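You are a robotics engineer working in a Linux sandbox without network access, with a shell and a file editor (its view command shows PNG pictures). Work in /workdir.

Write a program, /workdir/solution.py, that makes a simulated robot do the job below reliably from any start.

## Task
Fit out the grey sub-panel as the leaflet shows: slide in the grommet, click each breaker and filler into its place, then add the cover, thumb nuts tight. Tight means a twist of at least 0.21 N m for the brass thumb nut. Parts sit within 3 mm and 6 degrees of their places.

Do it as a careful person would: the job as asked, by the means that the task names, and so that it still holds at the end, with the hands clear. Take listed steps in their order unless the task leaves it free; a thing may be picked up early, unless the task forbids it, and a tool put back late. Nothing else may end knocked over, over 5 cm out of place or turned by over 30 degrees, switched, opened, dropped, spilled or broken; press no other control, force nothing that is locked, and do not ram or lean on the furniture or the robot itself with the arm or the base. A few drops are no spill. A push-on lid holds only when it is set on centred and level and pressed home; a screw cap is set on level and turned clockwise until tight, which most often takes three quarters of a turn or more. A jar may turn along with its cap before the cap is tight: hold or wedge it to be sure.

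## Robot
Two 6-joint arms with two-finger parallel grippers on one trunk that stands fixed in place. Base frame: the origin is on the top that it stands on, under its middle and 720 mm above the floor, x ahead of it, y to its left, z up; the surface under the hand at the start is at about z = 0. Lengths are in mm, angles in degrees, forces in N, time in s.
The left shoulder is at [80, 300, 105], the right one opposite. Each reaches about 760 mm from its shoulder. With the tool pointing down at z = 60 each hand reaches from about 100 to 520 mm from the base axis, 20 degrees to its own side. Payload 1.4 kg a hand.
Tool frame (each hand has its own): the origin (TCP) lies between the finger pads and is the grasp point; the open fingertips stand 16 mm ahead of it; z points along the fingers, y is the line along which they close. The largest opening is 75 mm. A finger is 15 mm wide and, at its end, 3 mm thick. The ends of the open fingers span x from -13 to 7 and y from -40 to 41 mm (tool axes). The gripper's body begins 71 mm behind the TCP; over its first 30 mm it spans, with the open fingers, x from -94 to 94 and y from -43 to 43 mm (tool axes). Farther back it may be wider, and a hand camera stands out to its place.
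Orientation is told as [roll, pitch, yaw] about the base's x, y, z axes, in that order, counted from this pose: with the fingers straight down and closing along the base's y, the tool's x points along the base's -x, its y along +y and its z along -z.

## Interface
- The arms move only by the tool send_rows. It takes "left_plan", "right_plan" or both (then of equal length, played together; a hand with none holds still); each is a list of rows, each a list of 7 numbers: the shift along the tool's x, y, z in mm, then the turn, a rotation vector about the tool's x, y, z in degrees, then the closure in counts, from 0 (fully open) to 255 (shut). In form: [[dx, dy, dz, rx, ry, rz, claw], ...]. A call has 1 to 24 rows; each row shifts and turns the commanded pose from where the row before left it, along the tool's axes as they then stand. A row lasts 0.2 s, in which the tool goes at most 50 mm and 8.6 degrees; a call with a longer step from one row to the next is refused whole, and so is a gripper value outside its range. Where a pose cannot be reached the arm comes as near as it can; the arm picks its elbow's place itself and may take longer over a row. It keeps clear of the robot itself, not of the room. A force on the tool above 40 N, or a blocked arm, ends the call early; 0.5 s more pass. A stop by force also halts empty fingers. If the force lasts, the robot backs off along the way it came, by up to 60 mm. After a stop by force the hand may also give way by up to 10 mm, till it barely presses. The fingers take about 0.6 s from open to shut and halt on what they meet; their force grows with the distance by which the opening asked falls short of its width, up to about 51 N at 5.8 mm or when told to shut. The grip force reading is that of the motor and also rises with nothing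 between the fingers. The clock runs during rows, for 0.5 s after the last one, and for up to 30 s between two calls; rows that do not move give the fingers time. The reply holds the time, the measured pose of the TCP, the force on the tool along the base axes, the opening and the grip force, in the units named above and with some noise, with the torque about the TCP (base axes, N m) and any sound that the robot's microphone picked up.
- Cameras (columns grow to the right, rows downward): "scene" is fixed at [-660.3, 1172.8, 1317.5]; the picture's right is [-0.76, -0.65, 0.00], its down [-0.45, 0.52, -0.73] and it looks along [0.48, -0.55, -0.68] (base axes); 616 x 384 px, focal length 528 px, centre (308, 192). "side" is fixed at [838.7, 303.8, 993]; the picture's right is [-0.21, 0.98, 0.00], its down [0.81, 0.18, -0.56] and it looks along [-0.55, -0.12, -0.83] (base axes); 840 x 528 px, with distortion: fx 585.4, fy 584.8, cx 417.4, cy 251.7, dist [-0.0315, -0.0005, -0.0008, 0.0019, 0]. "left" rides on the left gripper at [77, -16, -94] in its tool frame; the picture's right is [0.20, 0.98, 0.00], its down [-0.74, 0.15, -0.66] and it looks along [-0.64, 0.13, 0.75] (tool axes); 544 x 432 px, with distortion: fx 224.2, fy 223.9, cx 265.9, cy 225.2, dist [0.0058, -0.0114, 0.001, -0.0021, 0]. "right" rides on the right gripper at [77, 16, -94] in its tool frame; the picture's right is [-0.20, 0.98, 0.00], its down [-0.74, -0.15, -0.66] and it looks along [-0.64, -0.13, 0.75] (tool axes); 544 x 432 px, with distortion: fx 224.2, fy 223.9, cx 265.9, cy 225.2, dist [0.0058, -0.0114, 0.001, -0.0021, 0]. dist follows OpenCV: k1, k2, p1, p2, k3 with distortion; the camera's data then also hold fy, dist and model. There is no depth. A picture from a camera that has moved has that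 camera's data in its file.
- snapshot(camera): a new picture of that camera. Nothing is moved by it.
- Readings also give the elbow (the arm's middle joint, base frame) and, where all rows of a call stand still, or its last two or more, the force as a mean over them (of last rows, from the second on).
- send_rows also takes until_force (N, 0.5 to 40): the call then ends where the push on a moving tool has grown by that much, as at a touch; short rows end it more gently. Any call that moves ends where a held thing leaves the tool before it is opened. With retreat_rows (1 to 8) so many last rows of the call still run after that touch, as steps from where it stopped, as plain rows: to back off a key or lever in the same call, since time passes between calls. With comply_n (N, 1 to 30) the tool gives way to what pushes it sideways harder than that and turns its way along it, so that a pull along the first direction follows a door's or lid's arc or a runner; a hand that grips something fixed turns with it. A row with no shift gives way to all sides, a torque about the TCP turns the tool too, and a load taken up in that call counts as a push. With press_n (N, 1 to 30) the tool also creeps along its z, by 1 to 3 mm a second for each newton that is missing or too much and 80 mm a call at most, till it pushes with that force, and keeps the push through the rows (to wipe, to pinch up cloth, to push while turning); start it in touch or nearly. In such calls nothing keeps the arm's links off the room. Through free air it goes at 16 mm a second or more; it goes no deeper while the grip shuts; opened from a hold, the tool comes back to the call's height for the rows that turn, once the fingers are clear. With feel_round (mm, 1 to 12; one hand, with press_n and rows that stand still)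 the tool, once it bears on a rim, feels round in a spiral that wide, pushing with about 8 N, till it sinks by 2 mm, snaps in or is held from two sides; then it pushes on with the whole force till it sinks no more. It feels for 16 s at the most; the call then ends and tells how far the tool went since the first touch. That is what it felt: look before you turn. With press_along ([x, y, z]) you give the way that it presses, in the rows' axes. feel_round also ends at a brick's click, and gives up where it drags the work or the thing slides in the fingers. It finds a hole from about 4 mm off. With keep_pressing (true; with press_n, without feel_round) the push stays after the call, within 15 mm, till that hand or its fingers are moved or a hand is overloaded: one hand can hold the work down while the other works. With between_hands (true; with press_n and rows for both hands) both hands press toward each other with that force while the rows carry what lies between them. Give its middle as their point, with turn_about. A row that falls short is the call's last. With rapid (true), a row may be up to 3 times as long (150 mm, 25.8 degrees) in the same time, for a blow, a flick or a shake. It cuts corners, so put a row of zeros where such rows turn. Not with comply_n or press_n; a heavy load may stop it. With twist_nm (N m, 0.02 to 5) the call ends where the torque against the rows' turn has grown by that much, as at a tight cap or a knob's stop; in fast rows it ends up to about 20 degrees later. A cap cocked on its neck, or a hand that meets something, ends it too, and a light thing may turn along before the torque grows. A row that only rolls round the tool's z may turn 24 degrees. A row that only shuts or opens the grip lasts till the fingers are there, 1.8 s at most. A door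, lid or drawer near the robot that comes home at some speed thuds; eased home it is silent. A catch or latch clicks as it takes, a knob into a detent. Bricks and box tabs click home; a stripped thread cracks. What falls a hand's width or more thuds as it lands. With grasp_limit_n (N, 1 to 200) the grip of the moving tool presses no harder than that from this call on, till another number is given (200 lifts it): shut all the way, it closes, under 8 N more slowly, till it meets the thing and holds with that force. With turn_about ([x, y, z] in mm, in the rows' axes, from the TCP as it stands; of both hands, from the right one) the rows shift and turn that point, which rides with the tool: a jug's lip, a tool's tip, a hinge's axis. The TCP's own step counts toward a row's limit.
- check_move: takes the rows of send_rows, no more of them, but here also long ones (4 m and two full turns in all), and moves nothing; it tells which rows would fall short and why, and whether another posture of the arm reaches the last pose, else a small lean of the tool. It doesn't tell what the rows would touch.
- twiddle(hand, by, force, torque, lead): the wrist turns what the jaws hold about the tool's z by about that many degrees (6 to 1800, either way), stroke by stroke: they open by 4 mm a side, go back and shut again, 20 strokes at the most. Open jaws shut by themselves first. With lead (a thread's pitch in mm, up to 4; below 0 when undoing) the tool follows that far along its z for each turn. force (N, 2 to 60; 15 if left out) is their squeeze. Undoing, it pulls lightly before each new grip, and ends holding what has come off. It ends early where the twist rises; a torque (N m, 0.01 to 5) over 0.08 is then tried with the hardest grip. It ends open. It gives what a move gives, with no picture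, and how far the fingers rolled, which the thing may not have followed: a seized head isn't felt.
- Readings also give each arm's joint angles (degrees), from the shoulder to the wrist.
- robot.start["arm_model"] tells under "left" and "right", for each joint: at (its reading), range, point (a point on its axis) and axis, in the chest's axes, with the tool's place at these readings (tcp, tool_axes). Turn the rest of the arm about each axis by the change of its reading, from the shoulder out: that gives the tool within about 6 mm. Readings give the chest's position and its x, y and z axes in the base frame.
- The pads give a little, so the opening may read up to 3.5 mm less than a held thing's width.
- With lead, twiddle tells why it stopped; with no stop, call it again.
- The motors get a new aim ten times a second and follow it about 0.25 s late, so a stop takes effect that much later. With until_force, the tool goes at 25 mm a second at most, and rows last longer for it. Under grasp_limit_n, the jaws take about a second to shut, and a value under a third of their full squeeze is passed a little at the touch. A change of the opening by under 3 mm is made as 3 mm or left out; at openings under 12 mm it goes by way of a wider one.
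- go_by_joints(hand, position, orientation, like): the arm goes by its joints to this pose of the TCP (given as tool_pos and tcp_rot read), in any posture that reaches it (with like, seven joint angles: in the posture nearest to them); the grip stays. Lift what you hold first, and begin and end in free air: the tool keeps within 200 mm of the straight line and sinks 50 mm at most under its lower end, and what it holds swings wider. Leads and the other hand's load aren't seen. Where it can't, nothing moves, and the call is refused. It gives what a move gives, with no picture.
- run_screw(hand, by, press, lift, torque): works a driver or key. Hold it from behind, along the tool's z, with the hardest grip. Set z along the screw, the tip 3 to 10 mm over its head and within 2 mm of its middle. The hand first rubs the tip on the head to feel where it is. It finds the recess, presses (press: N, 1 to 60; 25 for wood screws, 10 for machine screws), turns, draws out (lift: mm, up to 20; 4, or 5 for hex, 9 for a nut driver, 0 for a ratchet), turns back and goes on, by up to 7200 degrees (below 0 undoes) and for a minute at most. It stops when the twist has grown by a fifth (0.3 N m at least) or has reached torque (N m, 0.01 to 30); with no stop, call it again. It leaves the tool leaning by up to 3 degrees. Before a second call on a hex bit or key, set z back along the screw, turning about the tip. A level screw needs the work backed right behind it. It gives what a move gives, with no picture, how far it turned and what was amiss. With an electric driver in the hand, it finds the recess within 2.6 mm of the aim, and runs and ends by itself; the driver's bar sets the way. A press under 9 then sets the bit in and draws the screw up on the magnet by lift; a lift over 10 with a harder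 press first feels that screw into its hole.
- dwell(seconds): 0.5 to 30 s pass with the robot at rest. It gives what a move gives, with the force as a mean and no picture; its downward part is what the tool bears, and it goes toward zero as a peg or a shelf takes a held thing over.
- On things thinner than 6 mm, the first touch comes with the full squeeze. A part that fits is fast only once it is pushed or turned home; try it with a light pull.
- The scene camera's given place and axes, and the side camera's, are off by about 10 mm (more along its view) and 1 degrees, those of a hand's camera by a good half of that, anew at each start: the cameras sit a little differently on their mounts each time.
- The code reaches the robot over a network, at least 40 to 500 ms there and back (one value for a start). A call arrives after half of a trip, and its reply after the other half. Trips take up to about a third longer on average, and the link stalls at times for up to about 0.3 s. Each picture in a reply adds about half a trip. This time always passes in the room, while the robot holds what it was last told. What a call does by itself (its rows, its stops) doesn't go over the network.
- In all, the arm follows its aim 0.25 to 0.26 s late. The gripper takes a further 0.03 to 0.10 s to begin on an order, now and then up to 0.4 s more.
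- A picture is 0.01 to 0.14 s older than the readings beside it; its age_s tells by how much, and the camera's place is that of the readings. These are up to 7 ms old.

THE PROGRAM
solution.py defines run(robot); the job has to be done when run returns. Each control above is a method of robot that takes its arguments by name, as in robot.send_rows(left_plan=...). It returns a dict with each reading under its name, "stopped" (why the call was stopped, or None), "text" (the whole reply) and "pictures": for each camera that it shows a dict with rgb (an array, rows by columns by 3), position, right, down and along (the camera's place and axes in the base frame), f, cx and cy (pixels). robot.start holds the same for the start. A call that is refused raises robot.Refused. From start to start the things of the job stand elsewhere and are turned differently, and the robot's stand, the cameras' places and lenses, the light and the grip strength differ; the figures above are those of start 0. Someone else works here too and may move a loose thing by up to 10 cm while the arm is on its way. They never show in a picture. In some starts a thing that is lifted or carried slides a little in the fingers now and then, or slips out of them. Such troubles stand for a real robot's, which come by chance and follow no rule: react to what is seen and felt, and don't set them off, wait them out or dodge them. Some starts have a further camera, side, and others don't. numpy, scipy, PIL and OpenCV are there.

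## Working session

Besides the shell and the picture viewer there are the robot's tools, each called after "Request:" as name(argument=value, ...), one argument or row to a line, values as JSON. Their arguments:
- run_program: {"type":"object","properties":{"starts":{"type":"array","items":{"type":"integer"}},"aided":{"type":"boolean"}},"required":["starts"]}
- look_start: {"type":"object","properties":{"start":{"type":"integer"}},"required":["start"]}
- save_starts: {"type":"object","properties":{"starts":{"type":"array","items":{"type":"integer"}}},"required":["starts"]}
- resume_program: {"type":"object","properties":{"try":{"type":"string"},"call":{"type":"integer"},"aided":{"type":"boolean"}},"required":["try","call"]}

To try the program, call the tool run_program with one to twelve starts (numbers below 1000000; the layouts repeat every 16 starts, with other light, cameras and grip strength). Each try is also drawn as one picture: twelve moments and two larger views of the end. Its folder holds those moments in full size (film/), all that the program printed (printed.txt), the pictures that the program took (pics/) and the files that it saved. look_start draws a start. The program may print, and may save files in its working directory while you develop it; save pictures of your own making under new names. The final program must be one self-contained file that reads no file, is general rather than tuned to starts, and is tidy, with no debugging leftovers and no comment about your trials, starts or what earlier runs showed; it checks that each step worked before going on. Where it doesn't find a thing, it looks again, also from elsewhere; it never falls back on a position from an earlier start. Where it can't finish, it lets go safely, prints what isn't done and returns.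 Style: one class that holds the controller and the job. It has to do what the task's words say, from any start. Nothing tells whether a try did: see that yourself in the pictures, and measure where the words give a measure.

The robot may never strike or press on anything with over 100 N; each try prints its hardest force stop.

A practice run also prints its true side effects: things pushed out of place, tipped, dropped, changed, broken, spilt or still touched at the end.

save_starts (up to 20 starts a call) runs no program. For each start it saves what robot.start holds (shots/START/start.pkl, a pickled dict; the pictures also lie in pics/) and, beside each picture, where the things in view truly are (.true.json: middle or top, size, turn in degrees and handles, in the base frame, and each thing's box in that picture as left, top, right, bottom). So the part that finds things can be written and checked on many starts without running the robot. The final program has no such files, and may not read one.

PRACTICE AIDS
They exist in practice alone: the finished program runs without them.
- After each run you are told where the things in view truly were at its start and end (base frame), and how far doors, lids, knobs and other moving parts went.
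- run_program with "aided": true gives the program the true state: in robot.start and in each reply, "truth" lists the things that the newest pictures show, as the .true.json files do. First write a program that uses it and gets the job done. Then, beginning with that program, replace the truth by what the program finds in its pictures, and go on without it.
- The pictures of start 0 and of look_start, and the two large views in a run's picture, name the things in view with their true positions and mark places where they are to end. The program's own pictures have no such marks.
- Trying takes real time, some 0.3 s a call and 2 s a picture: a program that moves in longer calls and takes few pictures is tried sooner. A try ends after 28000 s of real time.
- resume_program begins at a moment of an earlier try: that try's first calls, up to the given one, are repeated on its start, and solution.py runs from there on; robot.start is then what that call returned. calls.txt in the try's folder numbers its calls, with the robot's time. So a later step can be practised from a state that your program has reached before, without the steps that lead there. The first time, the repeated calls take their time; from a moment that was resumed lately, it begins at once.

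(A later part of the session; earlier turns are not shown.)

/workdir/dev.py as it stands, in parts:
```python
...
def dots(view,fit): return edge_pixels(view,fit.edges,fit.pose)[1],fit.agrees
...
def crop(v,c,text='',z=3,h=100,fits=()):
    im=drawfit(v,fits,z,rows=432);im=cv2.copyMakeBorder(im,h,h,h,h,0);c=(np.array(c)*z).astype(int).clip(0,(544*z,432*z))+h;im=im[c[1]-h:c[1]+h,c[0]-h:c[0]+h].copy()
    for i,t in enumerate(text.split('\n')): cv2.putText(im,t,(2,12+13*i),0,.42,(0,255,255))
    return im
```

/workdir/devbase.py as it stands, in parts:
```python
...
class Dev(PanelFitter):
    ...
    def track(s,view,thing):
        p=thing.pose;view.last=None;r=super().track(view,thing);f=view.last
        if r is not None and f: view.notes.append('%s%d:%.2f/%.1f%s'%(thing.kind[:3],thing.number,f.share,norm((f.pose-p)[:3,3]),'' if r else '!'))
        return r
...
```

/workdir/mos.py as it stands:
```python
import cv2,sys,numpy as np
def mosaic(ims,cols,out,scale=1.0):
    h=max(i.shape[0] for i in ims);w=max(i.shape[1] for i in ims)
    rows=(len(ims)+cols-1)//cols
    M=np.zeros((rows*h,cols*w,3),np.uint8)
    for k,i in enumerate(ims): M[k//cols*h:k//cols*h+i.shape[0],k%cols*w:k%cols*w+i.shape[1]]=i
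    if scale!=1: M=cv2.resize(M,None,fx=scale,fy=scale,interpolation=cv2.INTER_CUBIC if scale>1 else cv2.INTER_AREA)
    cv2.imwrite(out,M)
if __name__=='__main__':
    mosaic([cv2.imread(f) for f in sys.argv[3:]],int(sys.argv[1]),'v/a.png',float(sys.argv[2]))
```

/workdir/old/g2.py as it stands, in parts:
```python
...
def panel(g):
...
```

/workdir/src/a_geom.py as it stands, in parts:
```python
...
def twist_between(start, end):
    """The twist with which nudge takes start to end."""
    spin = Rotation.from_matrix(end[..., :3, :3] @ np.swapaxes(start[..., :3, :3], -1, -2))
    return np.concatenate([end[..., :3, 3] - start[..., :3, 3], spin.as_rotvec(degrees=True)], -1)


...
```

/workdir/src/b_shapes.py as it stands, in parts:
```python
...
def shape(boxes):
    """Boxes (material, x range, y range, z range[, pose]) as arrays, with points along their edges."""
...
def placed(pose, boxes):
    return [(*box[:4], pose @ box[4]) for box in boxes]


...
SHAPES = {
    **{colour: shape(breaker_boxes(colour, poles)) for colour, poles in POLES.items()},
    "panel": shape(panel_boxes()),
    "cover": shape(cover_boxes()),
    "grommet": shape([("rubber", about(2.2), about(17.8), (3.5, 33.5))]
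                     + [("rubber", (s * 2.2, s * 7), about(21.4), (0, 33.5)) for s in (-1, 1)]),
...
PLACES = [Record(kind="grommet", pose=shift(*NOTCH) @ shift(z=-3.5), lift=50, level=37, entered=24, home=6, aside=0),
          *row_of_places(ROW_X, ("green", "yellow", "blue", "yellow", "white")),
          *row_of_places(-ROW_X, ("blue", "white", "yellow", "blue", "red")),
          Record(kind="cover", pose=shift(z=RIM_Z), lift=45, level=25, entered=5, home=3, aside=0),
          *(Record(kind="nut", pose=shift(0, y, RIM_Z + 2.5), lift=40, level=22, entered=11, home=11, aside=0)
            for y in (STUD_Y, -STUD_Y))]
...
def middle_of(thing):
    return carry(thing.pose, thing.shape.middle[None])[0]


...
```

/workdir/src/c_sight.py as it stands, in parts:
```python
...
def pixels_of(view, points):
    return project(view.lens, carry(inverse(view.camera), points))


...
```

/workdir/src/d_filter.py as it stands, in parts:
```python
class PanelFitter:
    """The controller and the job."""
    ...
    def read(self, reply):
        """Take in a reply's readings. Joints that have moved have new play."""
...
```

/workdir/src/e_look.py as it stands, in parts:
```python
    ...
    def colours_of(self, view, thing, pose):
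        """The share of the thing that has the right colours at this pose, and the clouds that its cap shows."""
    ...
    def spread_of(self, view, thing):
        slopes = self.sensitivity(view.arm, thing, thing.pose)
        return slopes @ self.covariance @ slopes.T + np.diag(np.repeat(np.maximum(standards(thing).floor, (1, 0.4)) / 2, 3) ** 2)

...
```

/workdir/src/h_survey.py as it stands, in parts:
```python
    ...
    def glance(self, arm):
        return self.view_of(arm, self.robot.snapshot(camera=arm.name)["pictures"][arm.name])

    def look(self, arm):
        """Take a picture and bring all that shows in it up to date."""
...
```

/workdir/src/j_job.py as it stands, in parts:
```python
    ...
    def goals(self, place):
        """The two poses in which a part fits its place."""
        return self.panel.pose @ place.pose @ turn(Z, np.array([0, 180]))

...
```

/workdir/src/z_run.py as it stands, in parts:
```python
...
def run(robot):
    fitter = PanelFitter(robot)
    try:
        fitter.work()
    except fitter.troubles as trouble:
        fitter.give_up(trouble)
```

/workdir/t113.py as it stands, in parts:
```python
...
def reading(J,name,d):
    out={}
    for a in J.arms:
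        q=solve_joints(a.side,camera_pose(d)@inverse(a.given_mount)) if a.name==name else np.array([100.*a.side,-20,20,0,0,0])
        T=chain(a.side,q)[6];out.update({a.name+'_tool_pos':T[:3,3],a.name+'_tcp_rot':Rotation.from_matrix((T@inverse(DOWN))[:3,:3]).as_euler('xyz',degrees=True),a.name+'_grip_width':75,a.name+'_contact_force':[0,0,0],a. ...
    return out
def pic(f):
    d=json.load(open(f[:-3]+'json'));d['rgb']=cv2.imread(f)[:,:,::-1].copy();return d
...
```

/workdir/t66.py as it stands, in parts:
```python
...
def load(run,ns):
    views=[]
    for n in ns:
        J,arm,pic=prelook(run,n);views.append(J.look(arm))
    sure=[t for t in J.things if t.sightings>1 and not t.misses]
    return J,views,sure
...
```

View /workdir/v/f1.png

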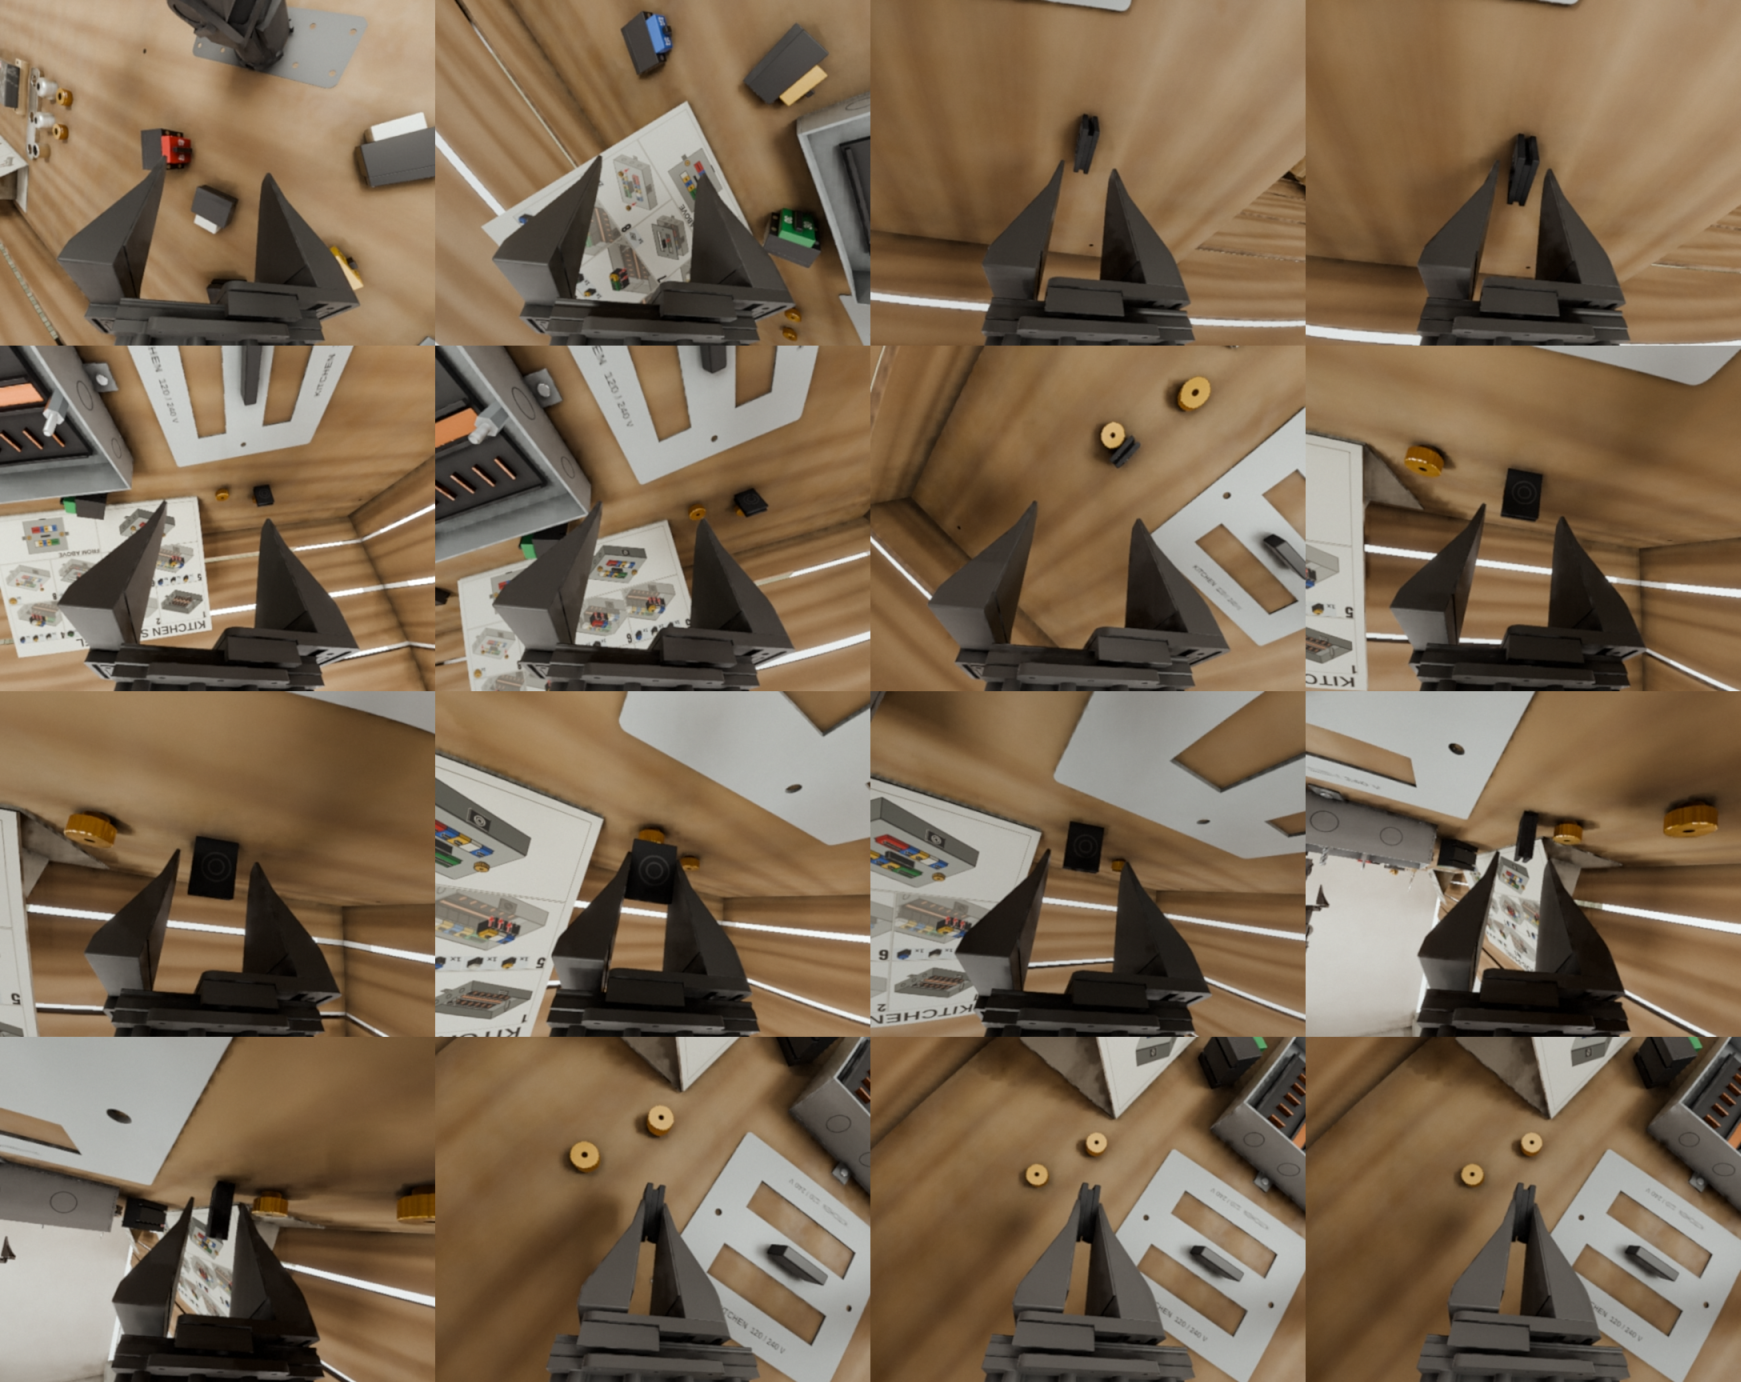

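```bash
cd /workdir && f=""; for n in 188_left 191_left 197_left 199_left 202_left 206_left 210_left 215_left 219_left 226_right 229_right 236_left 240_left 243_left 249_right 255_right; do f="$f runs/049_start3023/pics/$n.png"; done; python3 mos.py 4 0.8 $f && cp v/a.png v/f1.png
```

```text
(no output)
```

View /workdir/v/f1.png

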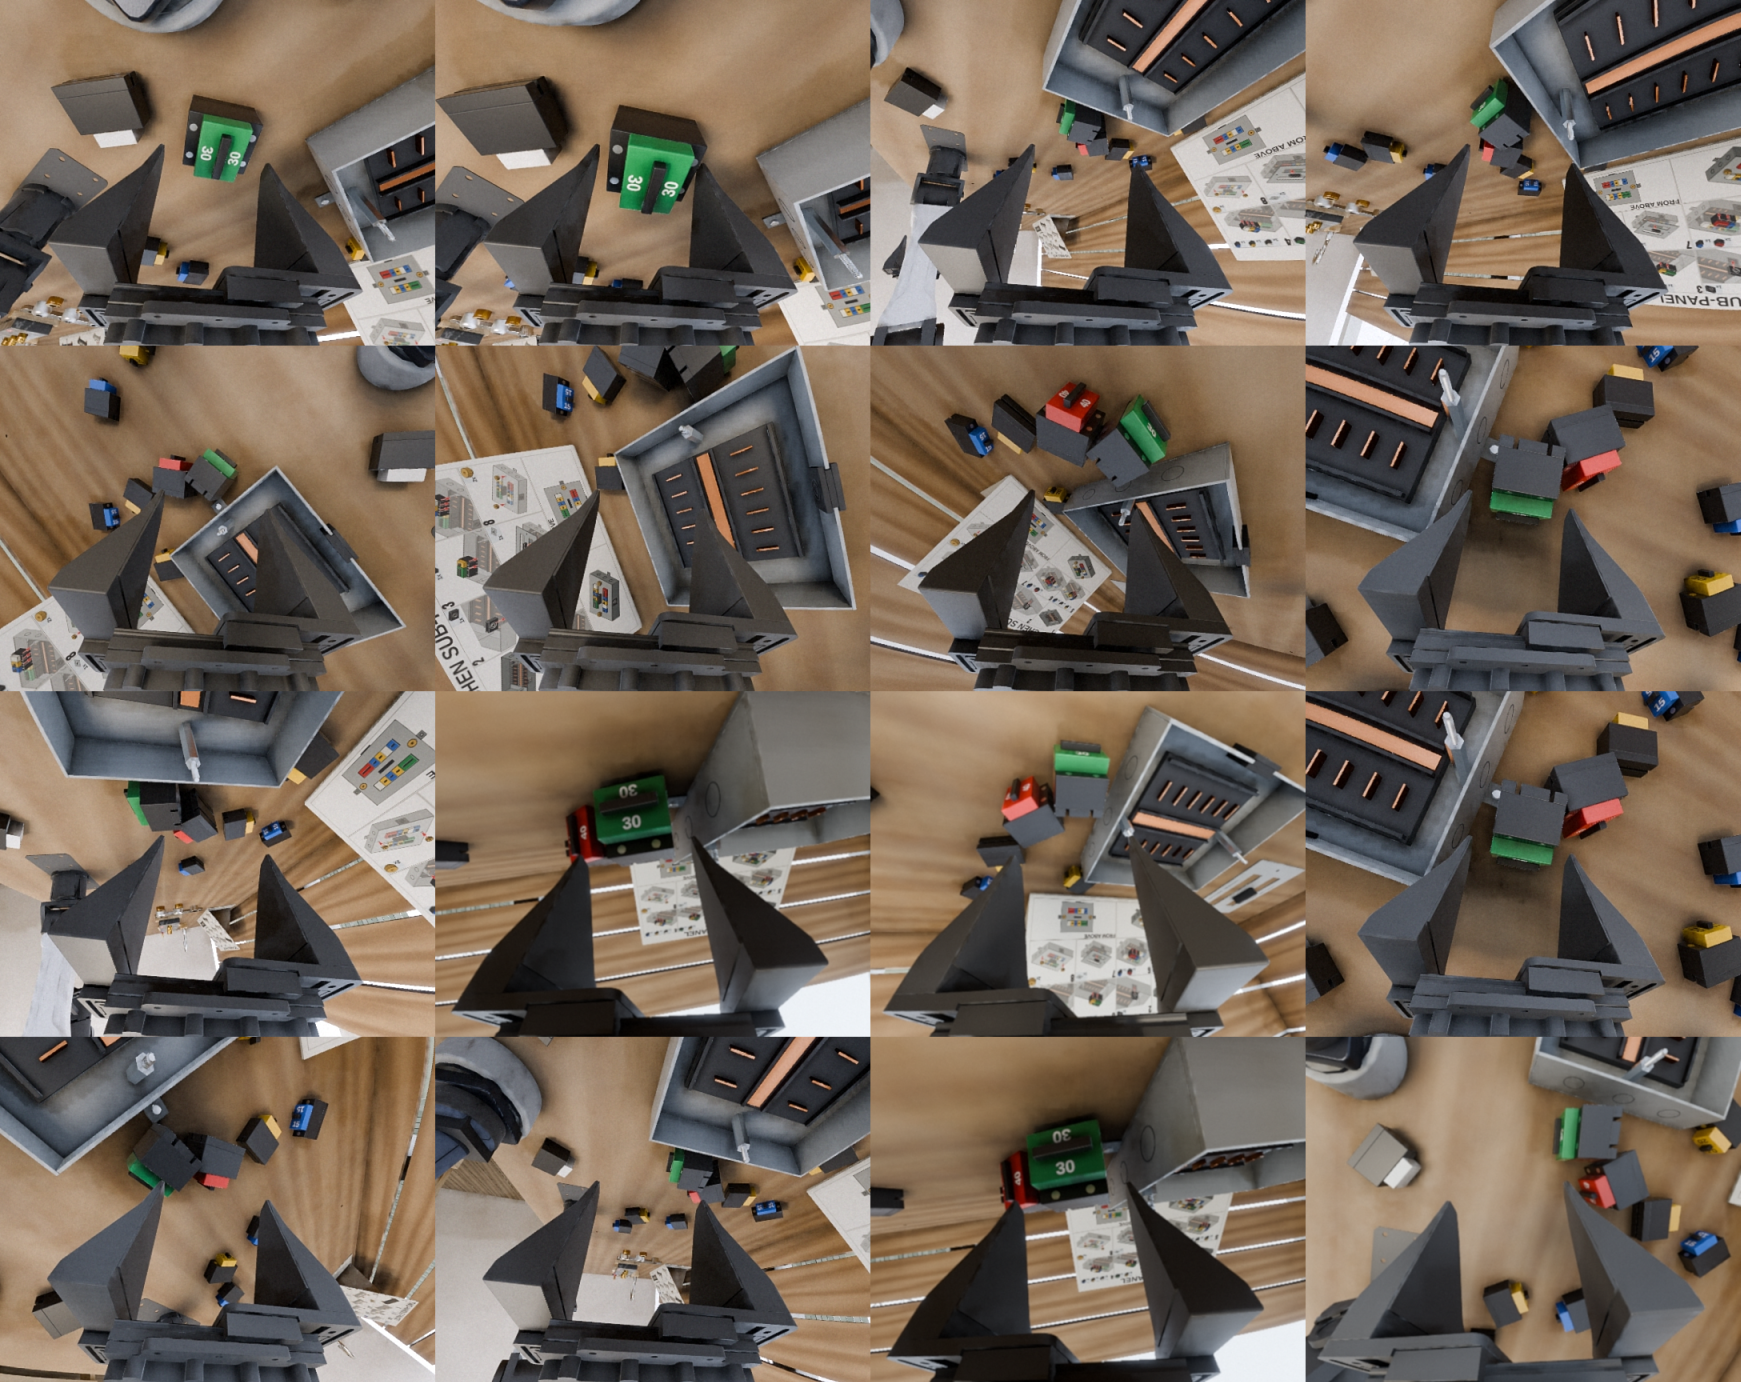

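Request:
save_starts(
  starts=[3021,3023,3008],
)

```text
shots/3021: start.pkl, pics/000_scene.true.json, pics/000_right.true.json, pics/000_left.true.json, pics/000_side.true.json
shots/3023: start.pkl, pics/000_scene.true.json, pics/000_right.true.json, pics/000_left.true.json, pics/000_side.true.json
shots/3008: start.pkl, pics/000_scene.true.json, pics/000_right.true.json, pics/000_left.true.json, pics/000_side.true.json
```

```bash
cd /workdir && awk '$4=="snapshot"{c++} END{print c}' runs/049_start3021/calls.txt; python3 - <<'EOF'
import glob,os,json
fs=sorted(glob.glob('runs/049_start3021/pics/*.png'),key=lambda f:int(os.path.basename(f).split('_')[0]))[4:]
calls=[l.split() for l in open('runs/049_start3021/calls.txt') if 'snapshot' in l]
print(len(fs),len(calls))
for f,c in list(zip(fs[::-1],calls[::-1]))[::-1]:
    if 1550<float(c[1])<2000: print(os.path.basename(f)[:-4],c[0],c[1],[round(x) for x in json.load(open(f[:-3]+'json'))['position']],end='; ')
EOF
```

```text
444
444 444
853_left 795 1552.4 [230, 420, 118]; 861_left 802 1566.1 [280, 214, 216]; 863_left 804 1568.6 [282, 212, 201]; 872_left 813 1584.9 [282, 214, 195]; 874_left 815 1586.8 [284, 213, 200]; 886_left 827 1606.0 [280, 217, 213]; 889_left 830 1615.5 [377, 204, 163]; 892_left 833 1619.7 [378, 207, 119]; 899_left 840 1634.8 [222, 272, 209]; 901_left 842 1637.3 [216, 274, 191]; 909_left 849 1650.4 [218, 275, 188]; 911_left 851 1652.3 [218, 275, 189]; 992_left 930 1868.7 [313, 312, 218]; 994_left 932 1874.5 [334, 629, 164]; 997_left 935 1878.8 [332, 630, 120]; 1004_left 942 1892.5 [213, 26, 212]; 1006_left 944 1894.8 [208, 26, 196]; 1015_left 953 1910.2 [208, 24, 190]; 1017_left 955 1912.1 [208, 25, 194]; 1024_left 961 1923.7 [207, 25, 190]; 1026_left 963 1925.7 [208, 25, 196]; 1033_left 970 1938.7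 [210, 28, 191]; 1035_left 972 1940.6 [209, 25, 194]; 
```

```bash
cd /workdir && python3 - <<'EOF'
import glob,os,json,subprocess
fs=sorted(glob.glob('runs/049_start3021/pics/*.png'),key=lambda f:int(os.path.basename(f).split('_')[0]))[4:]
calls=[l.split() for l in open('runs/049_start3021/calls.txt') if 'snapshot' in l]
sel=[(f,c) for f,c in zip(fs,calls) if float(c[1])>1941][:40]
print('; '.join('%s %s %s'%(os.path.basename(f)[:-4],c[0],c[1]) for f,c in sel))
k=max(range(1,len(sel)),key=lambda i:float(sel[i][1][1])-float(sel[i-1][1][1]))
use=['runs/049_start3021/pics/992_left.png']+[f for f,c in sel[k-1:k+6]]
print(use);subprocess.run(['python3','mos.py','4','0.85',*use])
EOF
```

```text
1111_left 1046 2151.3; 1113_left 1048 2153.8; 1115_left 1050 2158.8; 1117_left 1052 2164.5; 1119_left 1054 2170.2; 1121_left 1056 2175.3; 1123_left 1058 2180.0; 1125_left 1060 2185.8; 1127_left 1062 2191.1; 1129_left 1064 2196.0; 1131_left 1066 2208.3; 1134_left 1069 2218.2; 1136_left 1071 2222.9; 1138_left 1073 2228.6; 1140_left 1075 2234.2; 1145_left 1079 2257.7; 1148_left 1082 2262.0; 1155_left 1089 2275.3; 1157_left 1091 2279.8; 1159_left 1093 2284.1; 1161_left 1095 2289.8; 1163_left 1097 2294.2; 1165_left 1099 2298.9; 1167_left 1101 2303.1; 1169_left 1103 2309.4; 1171_left 1105 2322.0; 1173_left 1107 2326.6; 1175_left 1109 2331.4; 1177_left 1111 2335.9; 1179_left 1113 2340.0; 1182_left 1116 2360.2; 1185_left 1119 2364.5; 1198_left 1131 2388.8; 1200_left 1133 2392.9; 1202_left 1135 2398.5; 1204_left 1137 2404.0; 1206_left 1139 2408.3; 1208_left 1141 2412.8; 1210_left 1143 2417.3; 1212_left 1145 2422.1
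['runs/049_start3021/pics/992_left.png', 'runs/049_start3021/pics/1185_left.png', 'runs/049_start3021/pics/1198_left.png', 'runs/049_start3021/pics/1200_left.png', 'runs/049_start3021/pics/1202_left.png', 'runs/049_start3021/pics/1204_left.png', 'runs/049_start3021/pics/1206_left.png', 'runs/049_start3021/pics/1208_left.png']
```

View /workdir/v/a.png

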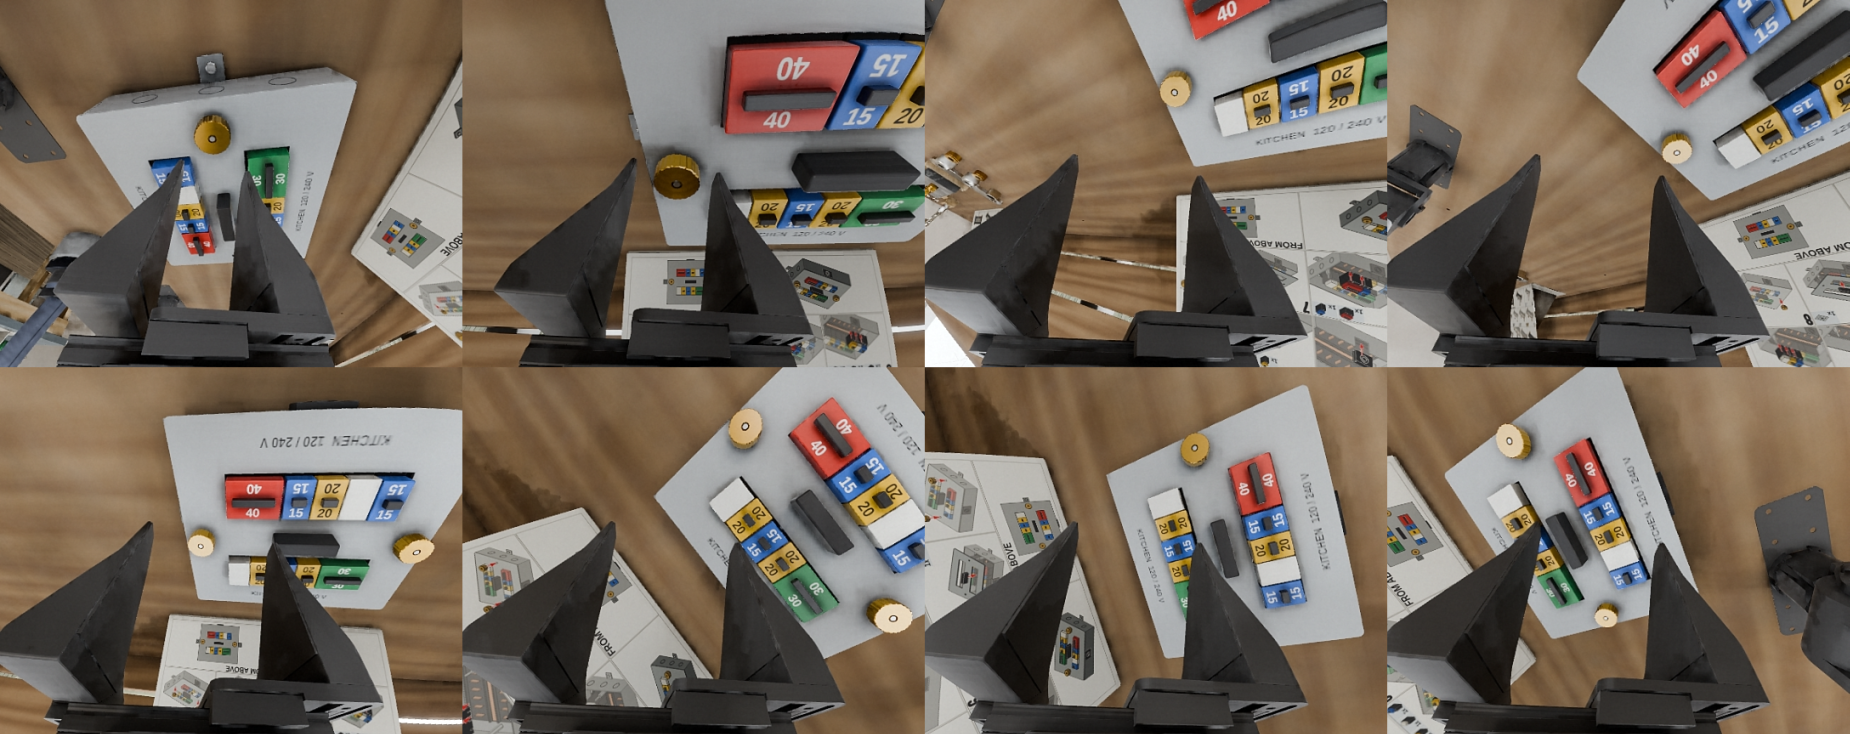

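```bash
cd /workdir && cat > rp.py <<'EOF'
from t113 import *
def files(run): return [(int(os.path.basename(f).split('_')[0]),os.path.basename(f)[:-4].split('_')[1],f) for f in sorted(glob.glob(f'runs/{run}/pics/*.png'),key=lambda f:int(os.path.basename(f).split('_')[0]))][4:]
def fresh(s):
    st=pickle.load(open(f'shots/{s}/start.pkl','rb'));return PanelFitter(Record(start=st,Refused=KeyError))
def at(J,name,f,width=75):
    d=pic(f);r=reading(J,name,d);r[name+'_grip_width']=width;J.read(r);J.robot.snapshot=lambda camera:{'pictures':{name:d}};return J.arms[name=='left']
def surveyed(run,count=24):
    p=f'/tmp/{run}.pkl';J=fresh(run.split('start')[1])
    if os.path.exists(p): J.__dict__.update(pickle.load(open(p,'rb')));return J
    for n,name,f in files(run)[:count]: J.look(at(J,name,f))
    pickle.dump({k:v for k,v in J.__dict__.items() if k not in('robot','troubles')},open(p,'wb'));return J
EOF
cat > t115.py <<'EOF'
from rp import *
from mos import mosaic
run='049_start3021';J=surveyed(run);F={n:(name,f) for n,name,f in files(run)};J.things=[J.panel]+[t for t in J.things if t.kind=='leaflet']
for p in PLACES[:-1]: J.panel.shape=shape(J.panel.shape.boxes+placed(p.pose,SHAPES[p.kind].boxes))
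J.done=13;ims=[]
for n,w in((1004,27),(1033,27),(1111,38),(1113,38)):
    arm=at(J,*F[n],w);v=J.glance(arm)
    if n<1100: print(n,J.track(v,J.panel));continue
    for tracked in(0,1):
        if tracked: print('panel',J.track(v,J.panel))
        pose=J.goals(PLACES[-1])[0];t=Record(kind='nut',shape=SHAPES['nut'],pose=pose)
        fit=J.fit(v,t,pose,pose,np.diag(np.square([3,3,4,3,3,3])));print(n,fit and (round(fit.share,2),len(fit.edges),twist_between(pose,fit.pose)),J.colours_of(v,t,pose)[0],fit and J.colours_of(v,t,fit.pose)[0])
    ims.append(crop(v,pixels_of(v,middle_of(t)[None])[0],str(n),3,150,[dots(v,fit)] if fit else []))
run='049_start3023';J=surveyed(run,26);F={n:(name,f) for n,name,f in files(run)};J.done=1
J.things=[t for t in J.things if t.kind not in('green','grommet')]
for n in(197,199,202,204,206,208,210,215,219,226,229,236,240,243,249):
    arm=at(J,*F[n]);g=[t for t in J.things if t.kind=='green']
    if n in(215,226,236,249) and g:
        v=J.glance(arm);J.track(v,J.panel);t=g[0];fit=J.fit(v,t,t.pose,t.pose,J.spread_of(v,t));free=J.fit(v,t,t.pose,t.pose,np.diag(np.square([3,3,3,5,5,3])))
        print('   close',n,'flat %.2f sup %.2f surprise %.0f col %.2f'%(fit.share,fit.support,fit.surprise,J.colours_of(v,t,fit.pose)[0]),'free %.2f'%free.share,twist_between(t.pose,free.pose))
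        ims.append(crop(v,pixels_of(v,middle_of(t)[None])[0],str(n),2,150,[dots(v,fit)]))
    J.look(arm);print(n,[(t.kind,t.number,middle_of(t).round().tolist(),t.pose[Z,:3].round(1).tolist(),t.sightings,t.misses) for t in J.things if t.kind in('green','red')])
mosaic(ims,6,'v/a.png')
EOF
time python3 t115.py
```

```text
1004 True
1033 True
1111 (np.float64(0.66), 76, array([ 1.55, -0.17,  3.11,  0.28, -0.74,  0.4 ])) 0.9470670923933077 0.9312923230337813
panel True
1111 (np.float64(0.64), 78, array([ 2.42,  0.09,  3.11,  0.24, -0.46,  0.13])) 0.9506004000004251 0.9372308173546888
1113 (np.float64(0.78), 76, array([ 2.58,  0.18,  4.62, -0.62, -0.23,  0.  ])) 0.9506444625267592 0.9015370908841773
panel True
1113 (np.float64(0.83), 86, array([ 3.45,  0.59,  5.29,  0.26, -0.41, -0.98])) 0.9322189687200895 0.8959856855245018
197 [('green', 99, [285.0, -42.0, 29.0], [-1.0, 0.0, 0.0], 1, 0)]
199 [('green', 104, [285.0, -42.0, 29.0], [-1.0, 0.0, 0.0], 1, 0)]
202 [('red', 109, [336.0, -86.0, 25.0], [0.0, 1.0, 0.0], 1, 0), ('green', 104, [285.0, -42.0, 29.0], [-1.0, 0.0, 0.0], 1, 1)]
204 [('red', 109, [336.0, -86.0, 25.0], [0.0, 1.0, 0.0], 2, 0), ('green', 116, [283.0, -48.0, 25.0], [0.0, 1.0, 0.0], 1, 0)]
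206 [('red', 109, [336.0, -86.0, 25.0], [0.0, 1.0, 0.0], 2, 0), ('green', 116, [282.0, -48.0, 25.0], [0.0, 1.0, 0.0], 1, 0)]
208 [('red', 109, [336.0, -86.0, 25.0], [0.0, 1.0, 0.0], 2, 0), ('green', 117, [284.0, -42.0, 29.0], [-1.0, 0.0, 0.0], 1, 0)]
210 [('red', 109, [337.0, -86.0, 25.0], [0.0, 1.0, 0.0], 3, 0), ('green', 117, [284.0, -41.0, 29.0], [-1.0, 0.0, 0.0], 2, 0)]
   close 215 flat 0.35 sup 0.28 surprise 0 col 0.91 free 0.59 [ 1.94 -0.33  3.2  -0.48 -3.86  0.36]
215 [('red', 109, [336.0, -86.0, 25.0], [0.0, 1.0, 0.0], 4, 0), ('green', 117, [284.0, -41.0, 29.0], [-1.0, 0.0, 0.0], 2, 1)]
219 [('red', 109, [336.0, -86.0, 25.0], [0.0, 1.0, 0.0], 5, 0), ('green', 117, [285.0, -41.0, 29.0], [-1.0, 0.0, 0.0], 3, 0)]
   close 226 flat 0.36 sup 0.30 surprise 3 col 0.78 free 0.69 [ 2.36  0.17  2.63  0.16 -4.52  1.79]
226 [('red', 109, [336.0, -86.0, 25.0], [0.0, 1.0, 0.0], 6, 0), ('green', 121, [287.0, -41.0, 29.0], [-1.0, 0.0, 0.0], 1, 0)]
229 [('red', 109, [336.0, -86.0, 25.0], [0.0, 1.0, 0.0], 7, 0), ('green', 121, [286.0, -41.0, 29.0], [-1.0, 0.0, 0.0], 2, 0)]
   close 236 flat 0.36 sup 0.23 surprise 2 col 0.94 free 0.55 [-0.5  -0.94  2.71  0.87 -3.81 -1.13]
236 [('red', 109, [336.0, -87.0, 25.0], [0.0, 1.0, 0.0], 8, 0), ('green', 121, [286.0, -41.0, 29.0], [-1.0, 0.0, 0.0], 2, 1)]
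240 [('red', 109, [336.0, -87.0, 25.0], [0.0, 1.0, 0.0], 9, 0), ('green', 121, [286.0, -41.0, 29.0], [-1.0, 0.0, 0.0], 2, 2)]
243 [('red', 109, [336.0, -87.0, 25.0], [0.0, 1.0, 0.0], 10, 0), ('green', 121, [284.0, -42.0, 29.0], [-1.0, 0.0, 0.0], 3, 0)]
   close 249 flat 0.34 sup 0.26 surprise 2 col 0.79 free 0.64 [ 2.23 -0.17  2.62  0.33 -4.54  0.55]
249 [('red', 109, [336.0, -87.0, 25.0], [0.0, 1.0, 0.0], 11, 0), ('green', 129, [287.0, -42.0, 29.0], [-1.0, 0.0, 0.0], 1, 0)]
real	0m55.683s
user	0m53.691s
sys	0m1.413s
```

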